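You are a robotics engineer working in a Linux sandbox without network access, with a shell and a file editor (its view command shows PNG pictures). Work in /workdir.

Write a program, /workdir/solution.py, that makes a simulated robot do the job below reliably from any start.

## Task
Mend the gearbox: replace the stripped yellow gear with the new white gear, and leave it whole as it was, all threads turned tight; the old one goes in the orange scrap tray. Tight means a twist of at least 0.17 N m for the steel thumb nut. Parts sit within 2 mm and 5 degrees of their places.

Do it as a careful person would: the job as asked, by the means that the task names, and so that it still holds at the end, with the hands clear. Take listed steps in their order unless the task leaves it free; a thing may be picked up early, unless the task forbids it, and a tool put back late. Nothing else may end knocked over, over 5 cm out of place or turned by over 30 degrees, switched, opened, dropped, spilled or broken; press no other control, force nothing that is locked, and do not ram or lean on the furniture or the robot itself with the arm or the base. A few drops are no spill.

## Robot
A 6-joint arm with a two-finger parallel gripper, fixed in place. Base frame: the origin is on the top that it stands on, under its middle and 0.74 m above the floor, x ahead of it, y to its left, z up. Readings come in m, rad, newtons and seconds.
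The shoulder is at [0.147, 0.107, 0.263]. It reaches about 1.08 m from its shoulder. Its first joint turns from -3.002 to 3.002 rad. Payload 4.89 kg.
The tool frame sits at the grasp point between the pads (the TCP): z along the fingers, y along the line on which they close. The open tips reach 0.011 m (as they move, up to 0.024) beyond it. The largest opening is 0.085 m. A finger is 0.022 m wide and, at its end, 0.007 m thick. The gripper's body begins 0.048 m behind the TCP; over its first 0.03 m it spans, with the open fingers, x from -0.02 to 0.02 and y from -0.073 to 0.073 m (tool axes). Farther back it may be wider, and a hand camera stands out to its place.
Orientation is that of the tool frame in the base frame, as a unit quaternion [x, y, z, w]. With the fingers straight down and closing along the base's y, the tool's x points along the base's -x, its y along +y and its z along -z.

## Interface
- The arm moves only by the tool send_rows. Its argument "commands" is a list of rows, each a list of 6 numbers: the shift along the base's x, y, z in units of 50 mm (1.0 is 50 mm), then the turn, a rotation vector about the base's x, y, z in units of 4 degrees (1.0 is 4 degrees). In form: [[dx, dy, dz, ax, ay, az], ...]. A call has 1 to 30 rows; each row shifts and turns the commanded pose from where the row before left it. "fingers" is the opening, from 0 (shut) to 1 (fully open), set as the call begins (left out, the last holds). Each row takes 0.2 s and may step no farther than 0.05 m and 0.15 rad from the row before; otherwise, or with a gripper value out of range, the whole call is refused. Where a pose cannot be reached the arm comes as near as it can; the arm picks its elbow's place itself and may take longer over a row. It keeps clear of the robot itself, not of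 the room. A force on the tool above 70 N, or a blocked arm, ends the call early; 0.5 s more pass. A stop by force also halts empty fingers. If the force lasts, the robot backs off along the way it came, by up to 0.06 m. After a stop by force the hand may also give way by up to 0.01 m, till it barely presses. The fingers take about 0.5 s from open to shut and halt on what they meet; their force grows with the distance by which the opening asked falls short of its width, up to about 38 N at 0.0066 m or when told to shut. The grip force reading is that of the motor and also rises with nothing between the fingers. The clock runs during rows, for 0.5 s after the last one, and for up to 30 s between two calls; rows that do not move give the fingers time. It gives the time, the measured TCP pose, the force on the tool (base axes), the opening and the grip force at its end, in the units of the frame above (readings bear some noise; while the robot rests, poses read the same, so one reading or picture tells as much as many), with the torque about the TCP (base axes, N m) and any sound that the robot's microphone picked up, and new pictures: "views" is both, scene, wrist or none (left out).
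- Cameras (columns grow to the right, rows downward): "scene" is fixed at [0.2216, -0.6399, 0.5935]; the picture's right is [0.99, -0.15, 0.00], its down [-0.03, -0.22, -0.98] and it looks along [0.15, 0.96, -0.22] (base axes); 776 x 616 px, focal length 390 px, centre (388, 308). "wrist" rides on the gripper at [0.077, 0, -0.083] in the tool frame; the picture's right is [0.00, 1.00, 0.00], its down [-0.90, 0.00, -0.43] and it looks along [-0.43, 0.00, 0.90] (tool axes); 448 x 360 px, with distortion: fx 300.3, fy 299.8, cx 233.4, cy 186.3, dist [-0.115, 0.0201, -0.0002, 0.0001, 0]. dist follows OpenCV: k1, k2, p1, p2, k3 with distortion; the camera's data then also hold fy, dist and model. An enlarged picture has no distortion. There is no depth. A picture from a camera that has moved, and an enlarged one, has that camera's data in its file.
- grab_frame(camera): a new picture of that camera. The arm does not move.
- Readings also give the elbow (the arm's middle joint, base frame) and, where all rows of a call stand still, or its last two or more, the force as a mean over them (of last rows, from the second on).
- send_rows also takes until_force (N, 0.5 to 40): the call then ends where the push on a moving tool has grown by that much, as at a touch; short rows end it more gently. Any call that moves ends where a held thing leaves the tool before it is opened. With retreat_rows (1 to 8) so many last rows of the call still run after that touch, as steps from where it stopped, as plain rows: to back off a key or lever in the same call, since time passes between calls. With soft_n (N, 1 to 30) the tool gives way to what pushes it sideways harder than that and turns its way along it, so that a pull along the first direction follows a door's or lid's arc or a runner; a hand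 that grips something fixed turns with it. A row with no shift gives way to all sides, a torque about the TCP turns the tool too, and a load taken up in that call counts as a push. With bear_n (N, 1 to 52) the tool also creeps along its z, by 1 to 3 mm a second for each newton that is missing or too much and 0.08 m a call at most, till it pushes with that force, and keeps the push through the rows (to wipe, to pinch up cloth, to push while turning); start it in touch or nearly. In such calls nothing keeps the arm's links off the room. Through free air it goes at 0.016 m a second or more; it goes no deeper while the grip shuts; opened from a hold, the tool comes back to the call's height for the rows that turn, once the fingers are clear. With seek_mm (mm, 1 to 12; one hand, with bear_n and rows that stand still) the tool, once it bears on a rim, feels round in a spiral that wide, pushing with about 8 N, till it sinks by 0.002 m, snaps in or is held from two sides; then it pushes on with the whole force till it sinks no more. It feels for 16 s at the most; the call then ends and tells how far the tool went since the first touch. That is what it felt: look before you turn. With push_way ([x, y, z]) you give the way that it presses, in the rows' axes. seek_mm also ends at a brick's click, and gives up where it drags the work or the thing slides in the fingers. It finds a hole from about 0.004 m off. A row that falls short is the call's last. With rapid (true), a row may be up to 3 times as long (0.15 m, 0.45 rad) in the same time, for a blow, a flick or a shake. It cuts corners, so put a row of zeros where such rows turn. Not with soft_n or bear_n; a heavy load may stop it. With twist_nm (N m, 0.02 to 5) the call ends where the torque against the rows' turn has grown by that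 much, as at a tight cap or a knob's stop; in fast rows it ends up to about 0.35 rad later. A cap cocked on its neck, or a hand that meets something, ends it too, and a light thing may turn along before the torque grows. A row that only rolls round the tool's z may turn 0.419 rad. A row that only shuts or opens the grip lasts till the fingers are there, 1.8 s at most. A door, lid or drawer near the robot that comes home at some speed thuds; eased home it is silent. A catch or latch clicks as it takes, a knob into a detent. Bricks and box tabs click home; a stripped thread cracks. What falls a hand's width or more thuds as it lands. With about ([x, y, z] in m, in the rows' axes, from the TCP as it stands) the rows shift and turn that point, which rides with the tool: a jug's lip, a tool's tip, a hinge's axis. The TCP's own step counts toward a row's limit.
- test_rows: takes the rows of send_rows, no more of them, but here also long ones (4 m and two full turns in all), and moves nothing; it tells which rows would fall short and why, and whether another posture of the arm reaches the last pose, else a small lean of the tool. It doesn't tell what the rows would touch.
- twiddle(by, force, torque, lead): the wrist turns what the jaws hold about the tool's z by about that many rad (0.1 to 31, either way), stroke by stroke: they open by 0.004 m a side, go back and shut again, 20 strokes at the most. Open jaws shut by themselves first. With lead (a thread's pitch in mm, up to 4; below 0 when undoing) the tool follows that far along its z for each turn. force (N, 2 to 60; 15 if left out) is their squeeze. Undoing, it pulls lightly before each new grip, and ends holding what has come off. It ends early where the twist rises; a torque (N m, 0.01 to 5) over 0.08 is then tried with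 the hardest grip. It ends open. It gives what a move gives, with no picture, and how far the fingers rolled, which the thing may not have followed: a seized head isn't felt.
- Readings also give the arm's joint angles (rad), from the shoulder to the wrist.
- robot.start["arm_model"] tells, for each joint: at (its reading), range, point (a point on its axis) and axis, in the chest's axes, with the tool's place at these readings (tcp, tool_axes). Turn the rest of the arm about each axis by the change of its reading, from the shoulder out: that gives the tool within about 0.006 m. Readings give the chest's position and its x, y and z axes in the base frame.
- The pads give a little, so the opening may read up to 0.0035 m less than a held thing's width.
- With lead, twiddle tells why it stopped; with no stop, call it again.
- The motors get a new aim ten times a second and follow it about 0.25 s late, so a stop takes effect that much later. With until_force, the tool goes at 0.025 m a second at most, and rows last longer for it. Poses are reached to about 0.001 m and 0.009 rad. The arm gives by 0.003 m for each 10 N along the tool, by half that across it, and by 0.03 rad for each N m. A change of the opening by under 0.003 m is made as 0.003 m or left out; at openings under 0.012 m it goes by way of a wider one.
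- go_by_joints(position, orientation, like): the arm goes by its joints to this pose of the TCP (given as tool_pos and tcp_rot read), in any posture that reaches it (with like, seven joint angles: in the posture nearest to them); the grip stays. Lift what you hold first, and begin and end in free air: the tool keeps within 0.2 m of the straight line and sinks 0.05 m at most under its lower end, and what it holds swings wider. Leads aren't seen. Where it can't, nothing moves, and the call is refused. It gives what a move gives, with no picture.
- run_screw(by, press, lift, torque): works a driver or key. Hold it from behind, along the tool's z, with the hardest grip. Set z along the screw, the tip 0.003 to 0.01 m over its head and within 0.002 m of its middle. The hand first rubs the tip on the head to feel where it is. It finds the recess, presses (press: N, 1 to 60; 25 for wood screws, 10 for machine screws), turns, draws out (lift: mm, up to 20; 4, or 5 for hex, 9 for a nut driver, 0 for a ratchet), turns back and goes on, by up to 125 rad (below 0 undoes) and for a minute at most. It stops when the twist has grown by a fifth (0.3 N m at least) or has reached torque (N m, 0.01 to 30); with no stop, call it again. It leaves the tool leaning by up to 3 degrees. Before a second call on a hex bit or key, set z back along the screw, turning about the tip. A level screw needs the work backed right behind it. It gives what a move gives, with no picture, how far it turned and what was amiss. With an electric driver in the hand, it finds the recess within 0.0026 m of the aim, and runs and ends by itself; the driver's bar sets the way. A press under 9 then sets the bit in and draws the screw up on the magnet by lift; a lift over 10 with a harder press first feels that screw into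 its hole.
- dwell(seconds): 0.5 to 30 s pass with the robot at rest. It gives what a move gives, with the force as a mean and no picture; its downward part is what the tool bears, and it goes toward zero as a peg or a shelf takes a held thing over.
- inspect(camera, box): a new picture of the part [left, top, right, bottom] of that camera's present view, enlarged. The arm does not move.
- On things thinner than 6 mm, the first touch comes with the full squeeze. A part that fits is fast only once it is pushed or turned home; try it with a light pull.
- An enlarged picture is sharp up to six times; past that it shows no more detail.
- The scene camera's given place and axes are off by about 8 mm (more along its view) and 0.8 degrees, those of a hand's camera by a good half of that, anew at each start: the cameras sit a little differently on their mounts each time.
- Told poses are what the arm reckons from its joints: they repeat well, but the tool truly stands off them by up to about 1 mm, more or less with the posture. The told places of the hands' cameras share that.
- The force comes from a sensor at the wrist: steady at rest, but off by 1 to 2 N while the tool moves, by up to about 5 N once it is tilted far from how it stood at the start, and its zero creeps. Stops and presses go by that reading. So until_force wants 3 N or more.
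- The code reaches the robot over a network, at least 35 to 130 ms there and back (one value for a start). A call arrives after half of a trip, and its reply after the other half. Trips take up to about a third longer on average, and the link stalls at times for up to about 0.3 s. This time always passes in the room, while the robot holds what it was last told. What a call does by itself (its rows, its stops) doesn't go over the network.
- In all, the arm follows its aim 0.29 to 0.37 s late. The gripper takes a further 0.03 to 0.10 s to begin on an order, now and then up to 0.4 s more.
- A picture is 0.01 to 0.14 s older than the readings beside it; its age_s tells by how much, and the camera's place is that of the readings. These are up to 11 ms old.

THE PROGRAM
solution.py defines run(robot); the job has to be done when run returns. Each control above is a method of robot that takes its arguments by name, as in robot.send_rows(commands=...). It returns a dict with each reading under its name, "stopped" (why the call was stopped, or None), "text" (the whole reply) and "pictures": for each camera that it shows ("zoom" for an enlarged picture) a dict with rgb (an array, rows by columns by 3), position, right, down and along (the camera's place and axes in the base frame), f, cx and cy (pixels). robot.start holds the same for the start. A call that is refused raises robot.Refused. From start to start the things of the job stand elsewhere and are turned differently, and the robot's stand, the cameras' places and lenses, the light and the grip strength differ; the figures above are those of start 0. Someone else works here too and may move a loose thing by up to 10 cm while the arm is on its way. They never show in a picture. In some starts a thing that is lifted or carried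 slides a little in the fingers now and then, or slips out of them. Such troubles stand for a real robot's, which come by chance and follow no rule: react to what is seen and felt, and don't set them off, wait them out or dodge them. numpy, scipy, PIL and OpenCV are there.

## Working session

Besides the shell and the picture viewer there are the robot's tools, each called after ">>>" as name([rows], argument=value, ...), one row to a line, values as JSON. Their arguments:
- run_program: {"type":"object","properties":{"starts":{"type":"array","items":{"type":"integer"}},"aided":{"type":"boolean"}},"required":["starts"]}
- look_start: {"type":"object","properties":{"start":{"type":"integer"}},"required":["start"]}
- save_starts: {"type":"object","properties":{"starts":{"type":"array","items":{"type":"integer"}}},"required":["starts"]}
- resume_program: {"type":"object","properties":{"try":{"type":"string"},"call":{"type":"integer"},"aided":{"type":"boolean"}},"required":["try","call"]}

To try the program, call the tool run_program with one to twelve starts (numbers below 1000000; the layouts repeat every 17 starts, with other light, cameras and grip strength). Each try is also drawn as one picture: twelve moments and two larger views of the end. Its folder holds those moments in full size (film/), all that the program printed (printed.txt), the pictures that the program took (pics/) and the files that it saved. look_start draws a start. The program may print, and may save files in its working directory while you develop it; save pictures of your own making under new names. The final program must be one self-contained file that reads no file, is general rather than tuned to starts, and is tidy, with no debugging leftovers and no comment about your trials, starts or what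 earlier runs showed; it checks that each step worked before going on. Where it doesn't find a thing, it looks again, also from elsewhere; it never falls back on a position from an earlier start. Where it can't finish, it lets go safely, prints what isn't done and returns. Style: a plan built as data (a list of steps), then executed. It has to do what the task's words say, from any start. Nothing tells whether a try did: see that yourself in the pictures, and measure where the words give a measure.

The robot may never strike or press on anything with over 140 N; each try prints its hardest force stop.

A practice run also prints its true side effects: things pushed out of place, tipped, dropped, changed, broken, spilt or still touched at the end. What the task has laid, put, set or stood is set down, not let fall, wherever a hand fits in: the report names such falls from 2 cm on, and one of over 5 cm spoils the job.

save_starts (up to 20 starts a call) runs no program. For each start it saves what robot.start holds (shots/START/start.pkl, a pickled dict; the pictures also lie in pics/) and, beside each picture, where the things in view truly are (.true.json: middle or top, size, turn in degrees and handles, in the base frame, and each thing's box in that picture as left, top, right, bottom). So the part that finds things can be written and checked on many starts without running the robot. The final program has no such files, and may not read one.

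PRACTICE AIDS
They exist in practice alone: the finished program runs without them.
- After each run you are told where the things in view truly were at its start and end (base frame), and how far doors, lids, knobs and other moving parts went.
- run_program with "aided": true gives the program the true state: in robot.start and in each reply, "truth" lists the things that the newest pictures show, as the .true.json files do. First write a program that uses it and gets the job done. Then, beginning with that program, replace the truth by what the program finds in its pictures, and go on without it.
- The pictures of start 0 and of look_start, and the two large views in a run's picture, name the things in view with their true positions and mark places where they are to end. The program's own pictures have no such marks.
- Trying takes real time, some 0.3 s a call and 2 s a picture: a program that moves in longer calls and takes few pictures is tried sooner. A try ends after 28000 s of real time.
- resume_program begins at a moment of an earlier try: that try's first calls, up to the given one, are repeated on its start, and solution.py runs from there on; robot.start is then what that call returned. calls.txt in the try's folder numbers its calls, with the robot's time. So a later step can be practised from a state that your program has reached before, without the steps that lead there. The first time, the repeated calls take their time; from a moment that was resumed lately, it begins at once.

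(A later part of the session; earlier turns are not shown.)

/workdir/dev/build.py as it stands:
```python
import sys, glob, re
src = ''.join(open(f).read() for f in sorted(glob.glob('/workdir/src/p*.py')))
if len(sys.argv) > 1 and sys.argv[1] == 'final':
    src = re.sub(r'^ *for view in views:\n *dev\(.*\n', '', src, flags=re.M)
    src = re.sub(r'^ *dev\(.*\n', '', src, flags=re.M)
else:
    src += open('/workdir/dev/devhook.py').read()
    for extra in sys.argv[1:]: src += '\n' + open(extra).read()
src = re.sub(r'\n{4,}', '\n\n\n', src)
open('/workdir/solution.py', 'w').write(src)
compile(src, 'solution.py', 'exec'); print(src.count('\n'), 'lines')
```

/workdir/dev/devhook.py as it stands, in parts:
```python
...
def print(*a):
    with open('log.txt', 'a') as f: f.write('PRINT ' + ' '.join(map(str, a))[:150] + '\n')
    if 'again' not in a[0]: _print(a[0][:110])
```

>>> run_program(starts=[301,302,303,304,305,306,307,308,333], aided=true)

```text
start 301: the program ran to its end; ended at 1504 s after 471 calls; force stops 0; side effects: none; picture: runs/029_start301/film.png
truly, at the start (base frame, m): new white gear middle [0.796, 0.06, 0.017], turned -25.0 degrees; black gear middle [0.564, 0.095, 0.059], turned 0.0 degrees; aluminium gear middle [0.534, 0.095, 0.068], turned 0.0 degrees; steel output gear middle [0.564, 0.095, 0.082], turned 0.0 degrees; blue gear cover middle [0.545, 0.095, 0.082], turned 0.0 degrees; red output disc middle [0.564, 0.095, 0.092], turned 0.0 degrees; steel thumb nut middle [0.485, 0.095, 0.093], turned 0.0 degrees; steel thumb nut middle [0.605, 0.095, 0.093], turned 0.0 degrees; stripped yellow gear middle [0.534, 0.095, 0.05], turned 0.0 degrees; gear scrap top [0.305, 0.165, 0.012], turned 0.0 degrees
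truly, at the end (base frame, m): new white gear middle [0.532, 0.095, 0.05], turned -30.0 degrees; black gear middle [0.562, 0.095, 0.059], turned 0.0 degrees; aluminium gear middle [0.532, 0.095, 0.068], turned 0.0 degrees; steel output gear middle [0.562, 0.095, 0.082], turned 0.0 degrees; blue gear cover middle [0.543, 0.094, 0.082], turned 0.0 degrees; red output disc middle [0.562, 0.095, 0.092], turned 0.0 degrees; steel thumb nut middle [0.483, 0.095, 0.093], turned 93.0 degrees; steel thumb nut middle [0.603, 0.094, 0.093], turned -109.0 degrees; stripped yellow gear middle [0.305, 0.165, 0.021], turned 0.0 degrees; gear scrap top [0.305, 0.165, 0.012], turned 0.0 degrees; gearbox housing middle [0.543, 0.095, 0.053], turned 0.0 degrees; green work board middle [0.545, 0.075, 0.009], turned 0.0 degrees; orange scrap tray middle [0.305, 0.165, 0.021], turned 0.0 degrees; gearbox leaflet middle [0.451, 0.415, 0.133], turned -2.0 degrees
The gearbox is mended.

start 302: the program ran to its end; ended at 1438 s after 465 calls; force stops 0; side effects: none; picture: runs/029_start302/film.png
truly, at the start (base frame, m): new white gear middle [0.799, 0.123, 0.017], turned -9.0 degrees; black gear middle [0.564, 0.095, 0.059], turned 0.0 degrees; aluminium gear middle [0.534, 0.095, 0.068], turned 0.0 degrees; steel output gear middle [0.564, 0.095, 0.082], turned 0.0 degrees; blue gear cover middle [0.545, 0.095, 0.082], turned 0.0 degrees; red output disc middle [0.564, 0.095, 0.092], turned 0.0 degrees; steel thumb nut middle [0.485, 0.095, 0.093], turned 0.0 degrees; steel thumb nut middle [0.605, 0.095, 0.093], turned 0.0 degrees; stripped yellow gear middle [0.534, 0.095, 0.05], turned 0.0 degrees; gear scrap top [0.305, 0.165, 0.012], turned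 0.0 degrees; gearbox housing middle [0.545, 0.095, 0.053], turned 0.0 degrees; green work board middle [0.545, 0.075, 0.009], turned 0.0 degrees
truly, at the end (base frame, m): new white gear middle [0.532, 0.095, 0.05], turned -7.0 degrees; black gear middle [0.563, 0.095, 0.059], turned 1.0 degrees; aluminium gear middle [0.532, 0.096, 0.068], turned 0.0 degrees; steel output gear middle [0.563, 0.095, 0.082], turned 0.0 degrees; blue gear cover middle [0.544, 0.095, 0.082], turned 0.0 degrees; red output disc middle [0.563, 0.096, 0.092], turned 0.0 degrees; steel thumb nut middle [0.483, 0.095, 0.093], turned -104.0 degrees; steel thumb nut middle [0.603, 0.095, 0.093], turned -105.0 degrees; stripped yellow gear middle [0.305, 0.164, 0.021], turned 0.0 degrees; gear scrap top [0.305, 0.165, 0.012], turned 0.0 degrees; gearbox housing middle [0.543, 0.095, 0.053], turned 0.0 degrees; green work board middle [0.545, 0.075, 0.009], turned 0.0 degrees; gearbox leaflet middle [0.543, 0.37, 0.133], turned 2.0 degrees; orange scrap tray middle [0.305, 0.165, 0.021], turned 0.0 degrees
The gearbox is mended.

start 303: the program ran to its end; ended at 1451 s after 478 calls; force stops 0; side effects: none; picture: runs/029_start303/film.png
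truly, at the start (base frame, m): new white gear middle [0.791, 0.112, 0.017], turned 73.0 degrees; black gear middle [0.564, 0.095, 0.059], turned 0.0 degrees; aluminium gear middle [0.534, 0.095, 0.068], turned 0.0 degrees; steel output gear middle [0.564, 0.095, 0.082], turned 0.0 degrees; blue gear cover middle [0.545, 0.095, 0.082], turned 0.0 degrees; red output disc middle [0.564, 0.095, 0.092], turned 0.0 degrees; steel thumb nut middle [0.485, 0.095, 0.093], turned 0.0 degrees; steel thumb nut middle [0.605, 0.095, 0.093], turned 0.0 degrees; stripped yellow gear middle [0.534, 0.095, 0.05], turned 0.0 degrees; gear scrap top [0.305, 0.165, 0.012], turned 0.0 degrees; gearbox leaflet middle [0.531, 0.403, 0.133], turned -7.0 degrees; orange scrap tray middle [0.305, 0.165, 0.021], turned 0.0 degrees; gearbox housing middle [0.545, 0.095, 0.053], turned 0.0 degrees; green work board middle [0.545, 0.075, 0.009], turned 0.0 degrees
truly, at the end (base frame, m): new white gear middle [0.532, 0.095, 0.05], turned 75.0 degrees; black gear middle [0.562, 0.095, 0.059], turned 0.0 degrees; aluminium gear middle [0.532, 0.095, 0.068], turned 0.0 degrees; steel output gear middle [0.562, 0.094, 0.082], turned 1.0 degrees; blue gear cover middle [0.543, 0.094, 0.082], turned 0.0 degrees; red output disc middle [0.562, 0.095, 0.092], turned -45.0 degrees; steel thumb nut middle [0.483, 0.094, 0.093], turned -103.0 degrees; steel thumb nut middle [0.603, 0.095, 0.093], turned -108.0 degrees; stripped yellow gear middle [0.305, 0.165, 0.021], turned 0.0 degrees; gear scrap top [0.305, 0.165, 0.012], turned 0.0 degrees; gearbox housing middle [0.543, 0.095, 0.053], turned 0.0 degrees; green work board middle [0.545, 0.075, 0.009], turned 0.0 degrees; gearbox leaflet middle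 [0.531, 0.403, 0.133], turned -7.0 degrees; orange scrap tray middle [0.305, 0.165, 0.021], turned 0.0 degrees
The gearbox is mended.

start 304: the program ran to its end; ended at 1490 s after 483 calls; force stops 0; side effects: none; picture: runs/029_start304/film.png
truly, at the start (base frame, m): new white gear middle [0.687, 0.042, 0.017], turned 51.0 degrees; black gear middle [0.564, 0.095, 0.059], turned 0.0 degrees; aluminium gear middle [0.534, 0.095, 0.068], turned 0.0 degrees; steel output gear middle [0.564, 0.095, 0.082], turned 0.0 degrees; blue gear cover middle [0.545, 0.095, 0.082], turned 0.0 degrees; red output disc middle [0.564, 0.095, 0.092], turned 0.0 degrees; steel thumb nut middle [0.485, 0.095, 0.093], turned 0.0 degrees; steel thumb nut middle [0.605, 0.095, 0.093], turned 0.0 degrees; stripped yellow gear middle [0.534, 0.095, 0.05], turned 0.0 degrees; gear scrap top [0.305, 0.165, 0.012], turned 0.0 degrees; gearbox leaflet middle [0.486, 0.403, 0.133], turned 9.0 degrees; orange scrap tray middle [0.305, 0.165, 0.021], turned 0.0 degrees; gearbox housing middle [0.545, 0.095, 0.053], turned 0.0 degrees; green work board middle [0.545, 0.075, 0.009], turned 0.0 degrees
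truly, at the end (base frame, m): new white gear middle [0.532, 0.095, 0.05], turned 53.0 degrees; black gear middle [0.562, 0.095, 0.059], turned 1.0 degrees; aluminium gear middle [0.532, 0.095, 0.068], turned 1.0 degrees; steel output gear middle [0.562, 0.095, 0.082], turned 19.0 degrees; blue gear cover middle [0.544, 0.095, 0.082], turned 1.0 degrees; red output disc middle [0.563, 0.096, 0.092], turned 0.0 degrees; steel thumb nut middle [0.483, 0.095, 0.093], turned -104.0 degrees; steel thumb nut middle [0.603, 0.096, 0.093], turned -105.0 degrees; stripped yellow gear middle [0.305, 0.164, 0.021], turned 0.0 degrees; gear scrap top [0.305, 0.165, 0.012], turned 0.0 degrees; gearbox housing middle [0.543, 0.095, 0.053], turned 0.0 degrees; green work board middle [0.545, 0.075, 0.009], turned 0.0 degrees; gearbox leaflet middle [0.486, 0.403, 0.133], turned 9.0 degrees; orange scrap tray middle [0.305, 0.165, 0.021], turned 0.0 degrees
The gearbox is mended.

start 305: the program ran to its end; ended at 1415 s after 463 calls; force stops 0; side effects: none; picture: runs/029_start305/film.png
truly, at the start (base frame, m): new white gear middle [0.721, 0.069, 0.017], turned 139.0 degrees; black gear middle [0.564, 0.095, 0.059], turned 0.0 degrees; aluminium gear middle [0.534, 0.095, 0.068], turned 0.0 degrees; steel output gear middle [0.564, 0.095, 0.082], turned 0.0 degrees; blue gear cover middle [0.545, 0.095, 0.082], turned 0.0 degrees; red output disc middle [0.564, 0.095, 0.092], turned 0.0 degrees; steel thumb nut middle [0.485, 0.095, 0.093], turned 0.0 degrees; steel thumb nut middle [0.605, 0.095, 0.093], turned 0.0 degrees; stripped yellow gear middle [0.534, 0.095, 0.05], turned 0.0 degrees; gear scrap top [0.305, 0.165, 0.012], turned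 0.0 degrees; gearbox housing middle [0.545, 0.095, 0.053], turned 0.0 degrees; green work board middle [0.545, 0.075, 0.009], turned 0.0 degrees; orange scrap tray middle [0.305, 0.165, 0.021], turned 0.0 degrees
truly, at the end (base frame, m): new white gear middle [0.532, 0.096, 0.05], turned 135.0 degrees; black gear middle [0.562, 0.096, 0.059], turned 0.0 degrees; aluminium gear middle [0.532, 0.096, 0.068], turned 0.0 degrees; steel output gear middle [0.562, 0.097, 0.082], turned 0.0 degrees; blue gear cover middle [0.543, 0.097, 0.082], turned 0.0 degrees; red output disc middle [0.562, 0.096, 0.092], turned 1.0 degrees; steel thumb nut middle [0.483, 0.096, 0.093], turned -107.0 degrees; steel thumb nut middle [0.603, 0.096, 0.093], turned -107.0 degrees; stripped yellow gear middle [0.305, 0.165, 0.021], turned 0.0 degrees; gear scrap top [0.305, 0.165, 0.012], turned 0.0 degrees; gearbox housing middle [0.543, 0.096, 0.053], turned 0.0 degrees; green work board middle [0.545, 0.075, 0.009], turned 0.0 degrees; gearbox leaflet middle [0.532, 0.392, 0.133], turned 6.0 degrees; orange scrap tray middle [0.305, 0.165, 0.021], turned 0.0 degrees
The gearbox is mended.

start 306: the program ran to its end; ended at 1439 s after 463 calls; force stops 0; side effects: none; picture: runs/029_start306/film.png
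truly, at the start (base frame, m): new white gear middle [0.695, 0.044, 0.017], turned 160.0 degrees; black gear middle [0.564, 0.095, 0.059], turned 0.0 degrees; aluminium gear middle [0.534, 0.095, 0.068], turned 0.0 degrees; steel output gear middle [0.564, 0.095, 0.082], turned 0.0 degrees; blue gear cover middle [0.545, 0.095, 0.082], turned 0.0 degrees; red output disc middle [0.564, 0.095, 0.092], turned 0.0 degrees; steel thumb nut middle [0.485, 0.095, 0.093], turned 0.0 degrees; steel thumb nut middle [0.605, 0.095, 0.093], turned 0.0 degrees; stripped yellow gear middle [0.534, 0.095, 0.05], turned 0.0 degrees; gear scrap top [0.305, 0.165, 0.012], turned 0.0 degrees; gearbox housing middle [0.545, 0.095, 0.053], turned 0.0 degrees; green work board middle [0.545, 0.075, 0.009], turned 0.0 degrees; gearbox leaflet middle [0.536, 0.359, 0.133], turned 0.0 degrees
truly, at the end (base frame, m): new white gear middle [0.533, 0.095, 0.05], turned 158.0 degrees; black gear middle [0.562, 0.095, 0.059], turned 0.0 degrees; aluminium gear middle [0.532, 0.095, 0.068], turned 1.0 degrees; steel output gear middle [0.563, 0.095, 0.082], turned 0.0 degrees; blue gear cover middle [0.544, 0.095, 0.082], turned 0.0 degrees; red output disc middle [0.562, 0.095, 0.092], turned 0.0 degrees; steel thumb nut middle [0.484, 0.095, 0.093], turned -105.0 degrees; steel thumb nut middle [0.604, 0.095, 0.093], turned -107.0 degrees; stripped yellow gear middle [0.305, 0.164, 0.021], turned 0.0 degrees; gear scrap top [0.305, 0.165, 0.012], turned 0.0 degrees; gearbox housing middle [0.544, 0.095, 0.053], turned 0.0 degrees; green work board middle [0.545, 0.075, 0.009], turned 0.0 degrees; gearbox leaflet middle [0.536, 0.359, 0.133], turned 0.0 degrees; orange scrap tray middle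 [0.305, 0.165, 0.021], turned 0.0 degrees
The gearbox is mended.

start 307: the program ran to its end; ended at 1549 s after 515 calls; force stops 0; side effects: none; picture: runs/029_start307/film.png
truly, at the start (base frame, m): new white gear middle [0.842, 0.092, 0.017], turned -145.0 degrees; black gear middle [0.564, 0.095, 0.059], turned 0.0 degrees; aluminium gear middle [0.534, 0.095, 0.068], turned 0.0 degrees; steel output gear middle [0.564, 0.095, 0.082], turned 0.0 degrees; blue gear cover middle [0.545, 0.095, 0.082], turned 0.0 degrees; red output disc middle [0.564, 0.095, 0.092], turned 0.0 degrees; steel thumb nut middle [0.485, 0.095, 0.093], turned 0.0 degrees; steel thumb nut middle [0.605, 0.095, 0.093], turned 0.0 degrees; stripped yellow gear middle [0.534, 0.095, 0.05], turned 0.0 degrees; gear scrap top [0.305, 0.165, 0.012], turned 0.0 degrees; gearbox leaflet middle [0.494, 0.389, 0.133], turned -4.0 degrees; orange scrap tray middle [0.305, 0.165, 0.021], turned 0.0 degrees; gearbox housing middle [0.545, 0.095, 0.053], turned 0.0 degrees; green work board middle [0.545, 0.075, 0.009], turned 0.0 degrees
truly, at the end (base frame, m): new white gear middle [0.532, 0.095, 0.05], turned -142.0 degrees; black gear middle [0.562, 0.095, 0.059], turned 0.0 degrees; aluminium gear middle [0.532, 0.095, 0.068], turned 0.0 degrees; steel output gear middle [0.562, 0.095, 0.081], turned 0.0 degrees; blue gear cover middle [0.543, 0.095, 0.082], turned 0.0 degrees; red output disc middle [0.562, 0.095, 0.092], turned 0.0 degrees; steel thumb nut middle [0.483, 0.096, 0.093], turned 73.0 degrees; steel thumb nut middle [0.603, 0.095, 0.093], turned -105.0 degrees; stripped yellow gear middle [0.305, 0.165, 0.021], turned 0.0 degrees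; gear scrap top [0.305, 0.165, 0.012], turned 0.0 degrees; gearbox housing middle [0.543, 0.095, 0.053], turned 0.0 degrees; green work board middle [0.545, 0.075, 0.009], turned 0.0 degrees; gearbox leaflet middle [0.494, 0.389, 0.133], turned -4.0 degrees; orange scrap tray middle [0.305, 0.165, 0.021], turned 0.0 degrees
The gearbox is mended.

start 308: the program ran to its end; ended at 1473 s after 484 calls; force stops 0; side effects: none; picture: runs/029_start308/film.png
truly, at the start (base frame, m): new white gear middle [0.695, 0.059, 0.017], turned -111.0 degrees; black gear middle [0.564, 0.095, 0.059], turned 0.0 degrees; aluminium gear middle [0.534, 0.095, 0.068], turned 0.0 degrees; steel output gear middle [0.564, 0.095, 0.082], turned 0.0 degrees; blue gear cover middle [0.545, 0.095, 0.082], turned 0.0 degrees; red output disc middle [0.564, 0.095, 0.092], turned 0.0 degrees; steel thumb nut middle [0.485, 0.095, 0.093], turned 0.0 degrees; steel thumb nut middle [0.605, 0.095, 0.093], turned 0.0 degrees; stripped yellow gear middle [0.534, 0.095, 0.05], turned 0.0 degrees; gear scrap top [0.305, 0.165, 0.012], turned 0.0 degrees; gearbox leaflet middle [0.446, 0.371, 0.133], turned -3.0 degrees
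truly, at the end (base frame, m): new white gear middle [0.532, 0.096, 0.05], turned -112.0 degrees; black gear middle [0.562, 0.096, 0.059], turned 0.0 degrees; aluminium gear middle [0.532, 0.096, 0.068], turned 1.0 degrees; steel output gear middle [0.562, 0.096, 0.082], turned 0.0 degrees; blue gear cover middle [0.543, 0.096, 0.082], turned 0.0 degrees; red output disc middle [0.562, 0.097, 0.092], turned 0.0 degrees; steel thumb nut middle [0.483, 0.096, 0.093], turned 93.0 degrees; steel thumb nut middle [0.603, 0.096, 0.093], turned -107.0 degrees; stripped yellow gear middle [0.305, 0.165, 0.021], turned 0.0 degrees; gear scrap top [0.305, 0.165, 0.012], turned 0.0 degrees; gearbox housing middle [0.543, 0.096, 0.053], turned 0.0 degrees; green work board middle [0.545, 0.075, 0.009], turned 0.0 degrees; gearbox leaflet middle [0.446, 0.371, 0.133], turned -3.0 degrees; orange scrap tray middle [0.305, 0.165, 0.021], turned 0.0 degrees
The gearbox is mended.

start 333: the program ran to its end; ended at 1429 s after 508 calls; force stops 0; side effects: none; picture: runs/029_start333/film.png
truly, at the start (base frame, m): new white gear middle [0.082, -0.68, 0.017], turned 102.0 degrees; black gear middle [0.095, -0.514, 0.059], turned -90.0 degrees; aluminium gear middle [0.095, -0.484, 0.068], turned -90.0 degrees; steel output gear middle [0.095, -0.514, 0.082], turned -90.0 degrees; blue gear cover middle [0.095, -0.495, 0.082], turned -90.0 degrees; red output disc middle [0.095, -0.514, 0.092], turned -90.0 degrees; steel thumb nut middle [0.095, -0.435, 0.093], turned -90.0 degrees; steel thumb nut middle [0.095, -0.555, 0.093], turned -90.0 degrees; stripped yellow gear middle [0.095, -0.484, 0.05], turned -90.0 degrees; gear scrap top [0.165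, -0.255, 0.012], turned -90.0 degrees
truly, at the end (base frame, m): new white gear middle [0.095, -0.482, 0.05], turned 98.0 degrees; black gear middle [0.095, -0.513, 0.059], turned -89.0 degrees; aluminium gear middle [0.095, -0.482, 0.068], turned -90.0 degrees; steel output gear middle [0.095, -0.513, 0.081], turned -89.0 degrees; blue gear cover middle [0.095, -0.494, 0.082], turned -90.0 degrees; red output disc middle [0.095, -0.513, 0.091], turned -90.0 degrees; steel thumb nut middle [0.095, -0.433, 0.093], turned 165.0 degrees; steel thumb nut middle [0.095, -0.553, 0.093], turned 165.0 degrees; gearbox housing middle [0.095, -0.493, 0.053], turned -90.0 degrees; green work board middle [0.075, -0.495, 0.009], turned -90.0 degrees; gearbox leaflet middle [0.366, -0.435, 0.133], turned -85.0 degrees
The gearbox is mended.
```

```bash
cd /workdir && python dev/story.py 029 300; cat > dev/jumps.py <<'EOF'
import glob,re,sys,numpy as np
for f in sorted(glob.glob(f'/workdir/runs/{sys.argv[1]}*/log.txt')):
    txt=open(f).read()
    h=[(m[0],float(m[1]),np.array(m[2].split(),float)) for m in re.findall(r'housing #(\d+) s=(\S+) at \[(.*?)\]',txt)]
    big=[(b[0],b[1],round(float(np.linalg.norm(b[2]-a[2])),1)) for a,b in zip(h,h[1:]) if np.linalg.norm(b[2]-a[2])>1.2]
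    ex={}
    for k,p,s in re.findall(r'(examine|in hand) (\w+) .*?s=(\S+)',txt):
        if float(s)>0.3: ex[p]=min(ex.get(p,1),float(s))
    cal=min(float(x) for x in re.findall(r'calibrate #\d+ s=(\S+)',txt) or [0])
    if h: print(f.split('/')[-2][9:],'cal %.2f'%cal,'housing min %.2f'%min(x[1] for x in h),big,' '.join('%s %.2f'%(k[:3],v) for k,v in ex.items()),'rolled',[round(sum(float(x) for x in re.findall(r'do up.*?rolled\W+([-\d.]+)',b))) for b in re.split('step put the (?:first|second)',txt)[1:]])
EOF
python dev/jumps.py 029
```

```text
== 301 MENDED
   put blue cover o : w
== 302 MENDED
== 303 MENDED
   take red disc of : slip
== 304 MENDED
   put steel on : MISS
== 305 MENDED
   put blue cover o : w
== 306 MENDED
== 307 MENDED
   take first nut o : slip S42:.95/0
== 308 MENDED
   put red disc on : MISS
== 333 MENDED
301 cal 0.80 housing min 0.59 [] whi 0.77 red 0.86 sec 0.82 fir 0.81 blu 0.88 ste 0.65 alu 0.75 bla 0.64 yel 0.62 rolled [41, 38]
302 cal 0.83 housing min 0.67 [] whi 0.82 red 0.91 sec 0.89 fir 0.90 blu 0.90 ste 0.70 alu 0.87 bla 0.71 yel 0.65 rolled [38, 38]
303 cal 0.85 housing min 0.63 [] whi 0.80 red 0.90 sec 0.91 fir 0.91 blu 0.90 ste 0.66 alu 0.87 bla 0.69 yel 0.65 rolled [38, 38]
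304 cal 0.85 housing min 0.67 [] whi 0.89 red 0.93 sec 0.90 fir 0.90 blu 0.90 ste 0.71 alu 0.87 bla 0.73 yel 0.62 rolled [38, 38]
305 cal 0.80 housing min 0.69 [] whi 0.82 red 0.89 sec 0.86 fir 0.87 blu 0.88 ste 0.66 alu 0.78 bla 0.71 yel 0.66 rolled [38, 38]
306 cal 0.82 housing min 0.68 [] whi 0.80 red 0.92 sec 0.89 fir 0.89 blu 0.90 ste 0.70 alu 0.82 bla 0.74 yel 0.65 rolled [38, 38]
307 cal 0.85 housing min 0.64 [] whi 0.81 red 0.89 sec 0.90 fir 0.89 blu 0.90 ste 0.69 alu 0.88 bla 0.69 yel 0.65 rolled [38, 38]
308 cal 0.83 housing min 0.68 [] whi 0.79 red 0.89 sec 0.89 fir 0.89 blu 0.88 ste 0.71 alu 0.79 bla 0.70 yel 0.66 rolled [41, 38]
333 cal 0.84 housing min 0.68 [] whi 0.82 red 0.91 sec 0.91 fir 0.89 blu 0.90 ste 0.69 alu 0.90 bla 0.73 yel 0.65 rolled [38, 38]
```

```bash
cd /workdir && for s in 301 308 302; do echo == $s; awk '/step put the first/,/step put the second/' runs/029_start$s/log.txt | grep -E "push|do up|in hand" | sed -E 's/ lean \[[^]]*\]//' | cut -c1-250; done; cat dev/x_torque.py; cat runs/015_start5/printed.txt | head -30
```

```text
== 301
1000.0 in hand first thumb nut #71 s=0.86 at [483.6 94.7 110.9] yaw -4.6 tilt 1.0 rel [-0.30 -0.11 25.67][0.1 1.1]
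1004.7 push 0 -0.1 first thumb nut tcp [483.1 94.3 118.8] yaw 0.1 F [-0.1 -0.3 -2.1] M [-0.01 -0.04 -0.03] w 23.2 ff 41 stopped in row 12: the force on the tool changed by as much as was ask 
1056.8 do up tcp [483.8 94.2 118.0] yaw -138.7 F [-0.8 0.0 -0.8] M [-0.02 -0.12 -0.02] w 35.2 ff 0  fingers rolled: 14.992 strokes: 6
1123.6 do up tcp [483.2 94.9 114.8] yaw -139.1 F [-0.6 -0.5 -0.1] M [0.07 -0.11 -0.02] w 35.2 ff 0  fingers rolled: 14.992 strokes: 6
1187.2 do up tcp [482.8 94.7 112.4] yaw -29.8 F [-0.5 0.0 -0.3] M [0.00 -0.08 -0.03] w 35.6 ff 0 the twist at the wrist rose to the torque asked for fingers rolled: 10.751 strokes: 6
1210.3 do up tcp [482.5 94.6 113.1] yaw -11.3 F [-0.2 0.0 -0.2] M [-0.01 -0.06 -0.01] w 35.2 ff 0 the twist at the wrist rose to the torque asked for fingers rolled: 0.122 strokes: 2
== 308
 948.3 in hand first thumb nut #68 s=0.93 at [483.8 97.0 111.4] yaw -4.0 tilt 0.7 rel [-0.24 0.87 25.61][0.1 -0.7]
 953.0 push 0 -0.1 first thumb nut tcp [484.1 95.7 118.4] yaw 0.2 F [-0.5 0.7 -2.7] M [-0.11 -0.08 0.01] w 23.1 ff 48 stopped in row 13: the force on the tool changed by as much as was ask 
1003.4 do up tcp [484.2 95.5 118.2] yaw -138.9 F [-0.4 0.7 -0.3] M [-0.13 -0.06 -0.01] w 35.2 ff 0  fingers rolled: 14.992 strokes: 6
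1069.1 do up tcp [483.6 96.0 114.8] yaw -139.0 F [-0.6 0.0 -0.3] M [-0.03 -0.09 0.02] w 35.2 ff 0  fingers rolled: 14.992 strokes: 6
1130.5 do up tcp [483.2 95.7 112.6] yaw -27.2 F [-0.4 -0.2 0.3] M [0.00 -0.07 0.00] w 35.2 ff 0 the twist at the wrist rose to the torque asked for fingers rolled: 10.804 strokes: 6
1152.7 do up tcp [482.0 96.5 113.4] yaw -10.3 F [-0.7 0.0 -0.2] M [-0.04 -0.10 0.01] w 35.2 ff 0 the twist at the wrist rose to the torque asked for fingers rolled: 0.0 strokes: 2
== 302
 958.0 in hand first thumb nut #71 s=0.90 at [485.1 93.4 110.5] yaw -4.8 tilt 1.6 rel [-0.09 -1.09 26.72][0.0 1.8]
 962.8 push 0 -0.3 first thumb nut tcp [484.6 94.9 119.3] yaw 0.3 F [0.0 -2.3 1.2] M [0.17 -0.01 0.00] w 23.2 ff 37 stopped in row 13: the force on the tool changed by as much as was ask 
1013.6 do up tcp [483.8 95.2 116.0] yaw -139.0 F [0.1 0.4 0.6] M [-0.04 0.03 0.02] w 35.6 ff 0  fingers rolled: 14.992 strokes: 6
1079.0 do up tcp [483.5 95.0 114.2] yaw -139.1 F [0.3 -0.4 0.5] M [0.08 0.04 0.01] w 35.3 ff 0  fingers rolled: 14.992 strokes: 6
1130.5 do up tcp [483.3 95.0 113.3] yaw -50.1 F [0.3 -0.3 0.4] M [0.05 0.06 0.01] w 35.6 ff 0 the twist at the wrist rose to the torque asked for fingers rolled: 8.081 strokes: 5
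1153.7 do up tcp [483.5 95.4 113.4] yaw -2.5 F [-0.1 -0.4 0.7] M [0.07 -0.04 0.03] w 35.6 ff 0 the twist at the wrist rose to the torque asked for fingers rolled: 0.0 strokes: 2
def run(robot):
    job = Job(robot); arm = job.arm
    job.find_gearbox(); job.learn_camera()
    nut = FIRST_NUT
    def state(tag):
        r = arm.reading
        t = robot.grab_frame(camera='wrist')['truth']; p = (job.housing @ nut.seat)[:2, 3] / 1000
        n = [x for x in t if 'nut' in x['name'] and np.linalg.norm(np.array(x['centre'][:2]) - p) < 0.02]
        h = [x for x in t if 'cover' in x['name']]
        print('@', tag, 'hand %.1f' % np.degrees(hand_yaw(arm.tool)), 'nut', n and n[0]['yaw'], 'cover', h and h[0]['yaw'], 'Mz', r['moment'][2], 'ff', r['finger_force'], 'Fz', r['force'][2], (r['stopped'] or '')[:60],
              ' '.join(x for x in r['text'].split('\n') if any(k in x for k in ('rolled', 'strokes', 'sound', 'heard'))))
    def regrip():
        arm.set_fingers(38); arm.rise(); job.grip_nut(nut, 86); arm.set_fingers(0); arm.set_fingers(0)
    regrip(); state('start')
    arm.follow([arm.aim @ level(yaw=-np.radians(3 * k)) for k in range(1, 11)]); state('undone')
    for T in (0.04, 0.08, 0.12, 0.16, 0.2, 0.25, 0.3, 0.4):
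        regrip()
        arm.follow([arm.aim @ level(yaw=np.radians(1.5 * k)) for k in range(1, 31)], twist_nm=T); state('T=%.2f' % T)
    for T in (0.17, 0.2, 0.24, 0.3, 0.4, 0.24):
        regrip()
        arm.twiddle(by=-2, force=60, lead=-PITCH); state('undo')
        regrip()
        arm.twiddle(by=8, force=20, lead=PITCH, torque=T); state('twiddle %.2f' % T)
housing [5.453e+02 9.410e+01 3.000e-01] -0.03
-1 1.0:-0.020 2.1:-0.020 3.1:-0.020 4.0:-0.040 5.0:-0.020 6.1:0.000 7.0:-0.010 8.0:0.000 9.1:-0.010 10.2:-0.020 11.0:-0.040 12.0:-0.020 13.0:-0.020 14.0:-0.020 15.0:-0.010 16.0:-0.040
-1 4.9:0.010 10.0:0.000 15.1:-0.020 19.9:-0.010 25.1:0.010 30.1:0.010 34.8:-0.020 39.8:0.010
clock: 103.9
tool_pos: [0.4839, 0.0941, 0.1135]
tcp_rot: [0.389, 0.921, -0.001, 0.002]
force: [0.3, 0.1, -0.7]
mean force: [0.44, 0.11, -0.66]
moment: [-0.01, 0.04, -0.02]
gripper_width: 0.0353
finger_force: 0.0
joint angles: [-0.094, 0.215, 0.0, 2.325, 2.543, 1.573, 0.705]
elbow: [0.1509, -0.0022, 0.6779]
chest position: [0.0, 0.0, 0.2631]
chest axes: [[1.0, 0.0, 0.0], [0.0, 1.0, 0.0], [0.0, 0.0, 1.0]]
fingers rolled: 1.414
strokes: 4
stopped: the twist at the wrist rose to the torque asked for
housing [5.441e+02 9.370e+01 3.000e-01] 0.23
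-1 0.8:-0.100 1.6:-0.110 2.5:-0.140 3.6:-0.160 4.6:-0.110 5.6:-0.100 6.5:-0.060 7.6:-0.060 8.7:-0.060 9.8:-0.070 10.8:-0.030 11.7:-0.070 12.6:-0.060 13.9:-0.040 14.8:-0.040 15.9:-0.070
-1 5.1:0.000 9.8:0.010 15.0:0.000 20.0:0.010 24.8:0.010 29.9:0.020 35.0:0.000 39.9:0.010
clock: 182.5
tool_pos: [0.4833, 0.0939, 0.1118]
tcp_rot: [-0.14, 0.99, 0.0, -0.003]
force: [0.2, 0.5, -0.4]
mean force: [0.11, 0.33, -0.5]
moment: [-0.08, 0.02, 0.01]
gripper_width: 0.0353
finger_force: 0.1
joint angles: [-0.094, 0.22, 0.0, 2.321, 2.536, 1.573, -0.377]
```

```bash
cd /workdir && grep -h "^@" runs/016_start5/printed.txt runs/016_start0/printed.txt 2>/dev/null | cut -c1-170 | head -46; grep -h "undo" runs/029_start302/log.txt | sed -E 's/ lean \[[^]]*\]//' | cut -c1-220
```

```text
@ start hand 0.2 nut 0.0 cover 0.0 Mz 0.01 ff 35.5 Fz 0.7  
@ undone hand 30.4 nut 30.0 cover 0.0 Mz -0.03 ff 35.4 Fz 0.3  
@ T=0.04 hand -10.1 nut 20.0 cover 0.0 Mz -0.01 ff 35.8 Fz 0.2 stopped in row 8: the torque grew by the amount asked; the c 
@ T=0.08 hand -22.4 nut -3.0 cover 0.0 Mz -0.06 ff 35.6 Fz 0.7 stopped in row 16: the torque grew by the amount asked; the  
@ T=0.12 hand -2.6 nut -6.0 cover 0.0 Mz -0.09 ff 35.0 Fz 0.8 stopped in row 3: the torque grew by the amount asked; the c 
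@ T=0.16 hand -4.1 nut -9.0 cover 0.0 Mz -0.12 ff 35.2 Fz -0.2 stopped in row 4: the torque grew by the amount asked; the c 
@ T=0.20 hand -4.4 nut -13.0 cover 0.0 Mz -0.11 ff 36.0 Fz 0.1 stopped in row 4: the torque grew by the amount asked; the c 
@ T=0.25 hand -11.7 nut -17.0 cover 0.0 Mz -0.24 ff 35.9 Fz 0.3 stopped in row 10: the torque grew by the amount asked; the  
@ T=0.30 hand -44.0 nut -22.0 cover 0.0 Mz 0.2 ff 36.0 Fz -1.0  
@ T=0.40 hand -44.3 nut -25.0 cover 0.0 Mz 0.23 ff 35.5 Fz -0.1  
@ undo hand 114.7 nut 68.0 cover 0.0 Mz -0.01 ff 0.1 Fz -0.6  fingers rolled: -2.007 strokes: 3
@ twiddle 0.17 hand -87.9 nut -12.0 cover 1.0 Mz 0.02 ff 0.0 Fz 0.1 the twist at the wrist rose to the torque asked for fingers rolled: 1.414 strokes: 3
@ undo hand 115.5 nut 102.0 cover 1.0 Mz -0.02 ff 0.0 Fz 0.1  fingers rolled: -2.007 strokes: 2
@ twiddle 0.20 hand -69.4 nut -14.0 cover 1.0 Mz 0.0 ff 0.0 Fz 0.0 the twist at the wrist rose to the torque asked for fingers rolled: 1.868 strokes: 3
@ undo hand 115.2 nut 102.0 cover 1.0 Mz 0.01 ff 0.1 Fz -0.5  fingers rolled: -2.007 strokes: 3
@ twiddle 0.24 hand -65.9 nut -19.0 cover 1.0 Mz 0.01 ff 0.0 Fz -0.3 the twist at the wrist rose to the torque asked for fingers rolled: 1.85 strokes: 3
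@ undo hand 115.5 nut 87.0 cover 1.0 Mz 0.0 ff 0.1 Fz -0.3  fingers rolled: -2.007 strokes: 3
@ twiddle 0.30 hand -62.0 nut -18.0 cover 2.0 Mz 0.0 ff 0.1 Fz -0.3 the twist at the wrist rose to the torque asked for fingers rolled: 2.025 strokes: 3
@ undo hand 116.6 nut 88.0 cover 2.0 Mz -0.02 ff 0.0 Fz 0.0  fingers rolled: -2.007 strokes: 3
@ twiddle 0.40 hand -137.2 nut -24.0 cover 2.0 Mz 0.01 ff 0.1 Fz -1.0 it turns too hard, or the strokes slip, at about 0.33 N m fingers rolled: 2.094 strokes: 3 stopped: 
@ undo hand 116.4 nut 69.0 cover 2.0 Mz 0.0 ff 0.1 Fz 0.2  fingers rolled: -2.007 strokes: 3
@ twiddle 0.24 hand -101.3 nut -22.0 cover 2.0 Mz -0.01 ff 0.1 Fz 0.1 the twist at the wrist rose to the torque asked for fingers rolled: 1.414 strokes: 3
@ start hand 0.3 nut 0.0 cover 0.0 Mz 0.0 ff 38.4 Fz 0.6  
@ undone hand 30.0 nut 30.0 cover 0.0 Mz -0.02 ff 38.0 Fz 3.5  
@ T=0.04 hand -16.1 nut 14.0 cover 0.0 Mz -0.03 ff 37.5 Fz 0.3 stopped in row 12: the torque grew by the amount asked; the  
@ T=0.08 hand -15.6 nut -1.0 cover -1.0 Mz -0.06 ff 37.9 Fz -0.6 stopped in row 12: the torque grew by the amount asked; the  
@ T=0.12 hand -6.2 nut -7.0 cover -1.0 Mz -0.07 ff 37.5 Fz -0.6 stopped in row 5: the torque grew by the amount asked; the c 
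@ T=0.16 hand -5.3 nut -11.0 cover -1.0 Mz -0.05 ff 37.8 Fz 0.4 stopped in row 4: the torque grew by the amount asked; the c 
@ T=0.20 hand -4.5 nut -14.0 cover -1.0 Mz 0.0 ff 38.0 Fz -0.2 stopped in row 3: the torque grew by the amount asked; the c 
@ T=0.25 hand -11.6 nut -18.0 cover -2.0 Mz -0.17 ff 38.1 Fz -0.6 stopped in row 8: the torque grew by the amount asked; the c 
@ T=0.30 hand -16.8 nut -22.0 cover -2.0 Mz -0.2 ff 37.5 Fz 0.3 stopped in row 11: the torque grew by the amount asked; the  
@ T=0.40 hand -46.5 nut -26.0 cover -2.0 Mz 0.21 ff 38.0 Fz 0.9  
@ undo hand 112.2 nut 80.0 cover -2.0 Mz 0.0 ff 0.1 Fz 0.4  fingers rolled: -2.007 strokes: 3
@ twiddle 0.17 hand -100.7 nut -25.0 cover -3.0 Mz -0.01 ff 0.1 Fz -0.9 the twist at the wrist rose to the torque asked for fingers rolled: 1.396 strokes: 3
@ undo hand 111.5 nut 83.0 cover -3.0 Mz 0.01 ff 0.2 Fz -0.7  fingers rolled: -2.007 strokes: 3
@ twiddle 0.20 hand -53.9 nut -17.0 cover -3.0 Mz -0.02 ff 0.0 Fz -0.1 the twist at the wrist rose to the torque asked for fingers rolled: 1.78 strokes: 3
@ undo hand 111.3 nut 98.0 cover -4.0 Mz -0.01 ff 0.1 Fz -0.4  fingers rolled: -2.007 strokes: 2
@ twiddle 0.24 hand -76.0 nut -22.0 cover -4.0 Mz -0.01 ff 0.1 Fz 0.7 the twist at the wrist rose to the torque asked for fingers rolled: 1.78 strokes: 3
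@ undo hand 110.6 nut 93.0 cover -4.0 Mz 0.0 ff 0.0 Fz 0.0  fingers rolled: -2.007 strokes: 3
@ twiddle 0.30 hand -34.2 nut -29.0 cover -4.0 Mz -0.01 ff 0.0 Fz 0.0 the twist at the wrist rose to the torque asked for fingers rolled: 1.972 strokes: 4
@ undo hand 109.4 nut 66.0 cover -4.0 Mz 0.0 ff 0.0 Fz 0.9  fingers rolled: -2.007 strokes: 3
@ twiddle 0.40 hand -139.7 nut -31.0 cover -4.0 Mz -0.01 ff 0.1 Fz 0.1 it turns too hard, or the strokes slip, at about 0.34 N m fingers rolled: 1.92 strokes: 3 stopped: 
@ undo hand 109.6 nut 64.0 cover -4.0 Mz -0.01 ff 0.0 Fz 0.0  fingers rolled: -2.007 strokes: 3
@ twiddle 0.24 hand -101.7 nut -25.0 cover -5.0 Mz -0.01 ff 0.0 Fz -0.2 the twist at the wrist rose to the torque asked for fingers rolled: 1.396 strokes: 3
 173.6 undo tcp [604.9 95.2 116.3] yaw 139.3 F [0.0 0.0 0.4] M [-0.01 -0.01 0.02] w 35.3 ff 0  fingers rolled: -14.992 strokes: 6
 253.0 undo tcp [605.0 95.2 119.4] yaw 139.1 F [0.9 -0.2 -0.1] M [0.01 0.14 -0.01] w 35.3 ff 0  fingers rolled: -14.992 strokes: 6
 303.7 undo tcp [605.9 95.3 124.4] yaw 149.7 F [0.2 -0.6 -0.3] M [0.05 0.04 0.03] w 23.2 ff 37 it has come off its thread and is still held fingers rolled: -8.901 strokes: 4
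 405.8 undo tcp [484.7 95.4 115.7] yaw 139.1 F [0.0 0.0 -0.3] M [-0.02 0.00 0.02] w 35.3 ff 0  fingers rolled: -14.992 strokes: 6
 485.7 undo tcp [483.9 95.3 116.8] yaw 139.4 F [-0.3 0.1 0.3] M [-0.03 -0.03 0.02] w 35.3 ff 0  fingers rolled: -14.992 strokes: 6
 536.4 undo tcp [484.3 95.1 123.4] yaw 150.0 F [0.1 -0.6 -0.5] M [0.08 0.02 0.02] w 23.2 ff 37 it has come off its thread and is still held fingers rolled: -8.901 strokes: 4
```

```bash
cd /workdir && python - <<'EOF'
import glob,re,collections
ff=[]; reasons=collections.Counter()
for f in sorted(glob.glob('runs/0*/log.txt')):
    t=open(f).read(); x=[float(a) for a in re.findall(r'gripped \w+ (?:gear|disc|cover).* ff (\d+)',t)]
    if x: ff.append(round(sum(x)/len(x)))
    for m in re.findall(r'(?:do up|undo) .* ff \d+ (.*?) ?fingers rolled',t): reasons[re.sub(r'[\d.]+','#',m)]+=1
print(sorted(ff)); print(reasons)
EOF
python dev/build.py final && awk 'length>120{print FILENAME": "FNR": "length}' solution.py; python - <<'EOF'
import ast,collections
src=open('/workdir/solution.py').read(); t=ast.parse(src)
names=collections.Counter()
for n in ast.walk(t):
    if isinstance(n,ast.Name) and isinstance(n.ctx,ast.Load): names[n.id]+=1
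    if isinstance(n,ast.Attribute) and isinstance(n.ctx,ast.Load): names[n.attr]+=1
for n in ast.walk(t):
    if isinstance(n,(ast.FunctionDef,ast.ClassDef)) and not names[n.name] and not n.name.startswith('__'): print('unused def',n.name)
    if isinstance(n,ast.FunctionDef):
        st={x.id for x in ast.walk(n) if isinstance(x,ast.Name) and isinstance(x.ctx,ast.Store)}|{a.arg for a in n.args.args}
        ld={x.id for x in ast.walk(n) if isinstance(x,ast.Name) and isinstance(x.ctx,ast.Load)}
        if st-ld-{'_','self'}: print(n.name,st-ld-{'_'})
for n in t.body:
    if isinstance(n,ast.Assign):
        for x in ast.walk(n.targets[0]):
            if isinstance(x,ast.Name) and not names[x.id]: print('unused',x.id)
    if isinstance(n,(ast.Import,ast.ImportFrom)):
        for a in n.names:
            if not names[a.asname or a.name]: print('unused import',a.name)
EOF
```

```text
[34, 34, 35, 35, 35, 36, 36, 36, 37, 37, 37, 37, 38, 38, 38, 39, 39, 39, 39, 39, 39, 39, 40, 40, 40, 40, 40, 40, 40, 40, 41, 41, 41, 42, 42, 42, 42, 43, 43, 44, 44, 44, 44, 44, 44, 44, 44, 45, 45, 45, 46, 46, 46, 46, 46, 46, 46, 47, 47, 47, 47, 48, 48, 48, 48, 48]
Counter({'': 400, 'the twist at the wrist rose to the torque asked for': 144, 'it has come off its thread and is still held': 129, 'it turns too hard, or the strokes slip, at about # N m': 3})
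1475 lines
solution.py: 175: 121
solution.py: 208: 121
solution.py: 346: 122
solution.py: 455: 121
solution.py: 637: 122
solution.py: 994: 121
solution.py: 999: 121
solution.py: 1071: 122
solution.py: 1078: 121
solution.py: 1191: 121
search {'score'}
unused def run
run {'name'}
```

```bash
cd /workdir && grep -H "too hard" runs/0*/log.txt | sed -E 's/ lean \[[^]]*\]//' | cut -c1-260; for n in 175 208 346 455 637 994 999 1071 1078 1191; do sed -n ${n}p solution.py; done
```

```text
runs/019_start136/log.txt: 655.3 undo tcp [605.2 94.6 119.4] yaw 2.6 F [0.4 0.0 -0.1] M [0.01 0.07 0.00] w 35.2 ff 0 it turns too hard, or the strokes slip, at about 0.36 N m fingers rolled: -5.777 strokes: 10 stopped: it turns too hard, or the strokes slip, a
runs/019_start136/log.txt: 709.2 undo tcp [605.0 94.2 120.9] yaw 12.2 F [0.6 0.4 0.3] M [-0.04 0.09 -0.02] w 35.2 ff 0 it turns too hard, or the strokes slip, at about 0.36 N m fingers rolled: -2.67 strokes: 6 stopped: it turns too hard, or the strokes slip, a
runs/019_start136/log.txt: 763.6 undo tcp [605.4 94.7 120.9] yaw 12.1 F [0.6 0.1 -0.4] M [0.01 0.09 -0.02] w 35.6 ff 0 it turns too hard, or the strokes slip, at about 0.36 N m fingers rolled: -2.67 strokes: 6 stopped: it turns too hard, or the strokes slip, a
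    holes = [ring(face, radius, x) for face in (0, 8) for x, radius in ((-60, 3.45), (-11, 3.45), (19, 7.3), (60, 3.45))]
             [block(x, 0, 8, 34, 1.5, 50) for x in (-53.5, 53.5)] + [block(0, y, 8, 34, 55, 1.5) for y in (-48.5, 48.5)],
        offset = steps[best] + 0.5 * np.clip(0.5 * (before - after) / np.minimum(before - 2 * peak + after, -1e-6), -1, 1)
    place = search(view, part.shape, guess, reach, np.append(yaws, yaws + np.pi) if part is COVER else yaws, grain)[0][1]
    front = [solid.middle + solid.half * (x, y, 1) for solid in hand_solids(opening) for x in (-1, 0, 1) for y in (-1, 1)]
        plain = np.linalg.norm(chroma(view.plan(self.bench, BOARD_TOP, MAP_CELLS, MAP_CELL)) - self.green, axis=2) < 0.04
        return [self.bench @ level(*middle, BOARD_TOP + 8, long_way(sides, angle)) for middle, sides, angle in boxes[:3]]
        """The holds that the hand can take on a loose part, each with the tool's pose and the pads' skew to its sides."""
        holds += [Hold(0.0, lean, depth) for lean in np.radians(np.arange(-168, 181, 12)) if lean for depth in (0, 3, 6)]
        bare = cv2.erode(self.board.astype(np.uint8), np.ones(2 * (half[::1 if yaw else -1] / MAP_CELL).astype(int) + 1))
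```

```bash
cd /workdir && awk '$1+0>380 && $1+0<900 || /INJECT|PRINT/' runs/019_start136/log.txt | sed -E 's/ lean \[[^]]*\]//' | grep -v "housing #" | cut -c1-190 | head -24
```

```text
INJECT drop red disc at [26.  0.]
PRINT the red disc slipped out of the fingers; trying again
 407.3 undo tcp [605.1 94.5 117.9] yaw 139.1 F [-0.2 0.7 -0.1] M [-0.09 -0.01 0.01] w 35.2 ff 0  fingers rolled: -14.992 strokes: 6
 458.0 undo tcp [604.6 94.0 124.4] yaw 149.3 F [-0.2 0.3 -0.8] M [-0.03 -0.01 0.00] w 23.2 ff 41 it has come off its thread and is still held fingers rolled: -8.901 strokes: 4
 458.0 gripped second thumb nut tcp [604.6 94.0 124.4] yaw 149.3 F [-0.2 0.3 -0.8] M [-0.03 -0.01 0.00] w 23.2 ff 41 it has come off its thread and is still held fingers rolled: -8.901 strok
INJECT drop second thumb nut at [64. -3.]
PRINT the second thumb nut slipped out of the fingers; trying again
 464.3 mishap tcp [617.4 89.0 143.4] yaw 136.5 F [-0.5 0.1 -0.1] M [0.00 -0.06 0.00] w 0.0 ff 29  
 474.1 examine second thumb nut #36 s=0.00 at [625.6 84.7 8.0] yaw -2.3 tilt 0.0
 478.8 spots second thumb nut #37 s=0.00 at [607.9 94.9 80.0] yaw 0.0 tilt 0.0
 478.8 examine second thumb nut #38 s=0.00 at [621.3 94.0 8.0] yaw -6.4 tilt 0.0
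 478.8 examine second thumb nut #39 s=0.15 at [460.9 65.3 8.0] yaw 2.7 tilt 0.0
 481.6 spots second thumb nut #40 s=0.00 at [611.7 95.3 80.0] yaw 0.0 tilt 0.0
 481.6 examine second thumb nut #41 s=0.28 at [656.7 101.2 8.0] yaw -7.7 tilt 0.0
 481.6 examine second thumb nut #42 s=0.10 at [459.7 64.3 8.0] yaw -3.6 tilt 0.0
 485.6 spots second thumb nut #43 s=0.00 at [643.3 65.5 80.0] yaw 0.0 tilt 0.0
 485.6 examine second thumb nut #44 s=0.16 at [630.8 64.6 8.0] yaw -4.0 tilt 0.0
 485.6 examine second thumb nut #45 s=0.16 at [630.7 124.3 8.0] yaw -4.3 tilt 0.0
 490.8 spots second thumb nut #46 s=0.00 at [443.3 97.6 80.0] yaw 0.0 tilt 0.0
 490.8 examine second thumb nut #47 s=0.00 at [496.5 96.2 8.0] yaw 0.0 tilt 0.0
 490.8 examine second thumb nut #48 s=0.16 at [453.7 65.3 8.0] yaw 0.1 tilt 0.0
 506.5 study second thumb nut #49 s=0.08 at [608.4 105.7 28.2] yaw -3.7 tilt 21.7 guess [618 89 8] truth [([0.485, 0.095, 0.093], 0.0, 0), ([0.605, 0.094, 0.099], 67.0, 0)]
 543.3 study second thumb nut #50 s=0.87 at [604.8 94.3 91.8] yaw 1.9 tilt 0.1 guess [608 95 80] truth [([0.485, 0.095, 0.093], 0.0, 0), ([0.605, 0.094, 0.099], 67.0, 0)]
 568.1 examine second thumb nut #51 s=0.91 at [604.9 94.5 91.8] yaw 2.0 tilt 0.1
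```

```bash
cd /workdir && awk '/^ 568.1/{p=1} p' runs/019_start136/log.txt | sed -E 's/ lean \[[^]]*\]//' | grep -v "housing #" | cut -c1-230 | head -12; grep -n "def unscrew" -A12 src_019/p4_job.py
```

```text
 568.1 examine second thumb nut #51 s=0.91 at [604.9 94.5 91.8] yaw 2.0 tilt 0.1
 568.1 grip [0. 0. 6.] opening 37 room inf tcp [604.6 93.4 146.9] yaw 0.0 F [0.0 -0.2 0.1] M [0.04 0.01 0.01] w 30.0 ff 0  
 655.3 undo tcp [605.2 94.6 119.4] yaw 2.6 F [0.4 0.0 -0.1] M [0.01 0.07 0.00] w 35.2 ff 0 it turns too hard, or the strokes slip, at about 0.36 N m fingers rolled: -5.777 strokes: 10 stopped: it turns too hard, or the strokes sli
 709.2 undo tcp [605.0 94.2 120.9] yaw 12.2 F [0.6 0.4 0.3] M [-0.04 0.09 -0.02] w 35.2 ff 0 it turns too hard, or the strokes slip, at about 0.36 N m fingers rolled: -2.67 strokes: 6 stopped: it turns too hard, or the strokes sli
 763.6 undo tcp [605.4 94.7 120.9] yaw 12.1 F [0.6 0.1 -0.4] M [0.01 0.09 -0.02] w 35.6 ff 0 it turns too hard, or the strokes slip, at about 0.36 N m fingers rolled: -2.67 strokes: 6 stopped: it turns too hard, or the strokes sli
 813.1 undo tcp [604.9 94.4 125.8] yaw 149.8 F [0.1 0.4 -0.7] M [-0.04 0.02 -0.01] w 23.6 ff 41 it has come off its thread and is still held fingers rolled: -5.794 strokes: 6
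 813.1 gripped second thumb nut tcp [604.9 94.4 125.8] yaw 149.8 F [0.1 0.4 -0.7] M [-0.04 0.02 -0.01] w 23.6 ff 41 it has come off its thread and is still held fingers rolled: -5.794 strokes: 6
 828.6 touch 2.9 second thumb nut tcp [754.7 35.4 37.3] yaw 0.1 F [0.5 0.0 0.4] M [0.01 0.06 -0.01] w 23.6 ff 41 stopped in row 11: the force on the tool changed by as much as was ask 
 832.6 examine second thumb nut #56 s=0.98 at [754.0 35.5 8.0] yaw -3.5 tilt 0.0
RESULT second thumb nut ok 587 s [('steel thumb nut', [0.485, 0.095, 0.093], 0.0, 0), ('steel thumb nut', [0.755, 0.035, 0.015], 87.0, 0)]
 832.6 step drop first thumb nut
 837.8 examine first thumb nut #58 s=0.88 at [484.9 94.8 86.0] yaw -0.8 tilt 0.0
402:    def unscrew(self, part, stud, height):
403-        for _ in range(6):
404-            self.grip_nut(stud, height)
405-            reason = self.arm.twiddle(by=-15, force=30, lead=-PITCH)
406-            dev('undo', self)
407-            if self.arm.reading['finger_force'] > 5 and abs(self.arm.opening - part.width) < 3:
408-                return
409-            height = min(height + PITCH * 15 / (2 * np.pi), part.entry - 3)
410-            if part in self.seated:
411-                self.seated.remove(part)
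412-            self.loose[part] = self.housing @ level(stud.seat[0, 3], 0, height)
413-        raise Mishap(f'the {part.name} did not come off ({reason})')
414-
```

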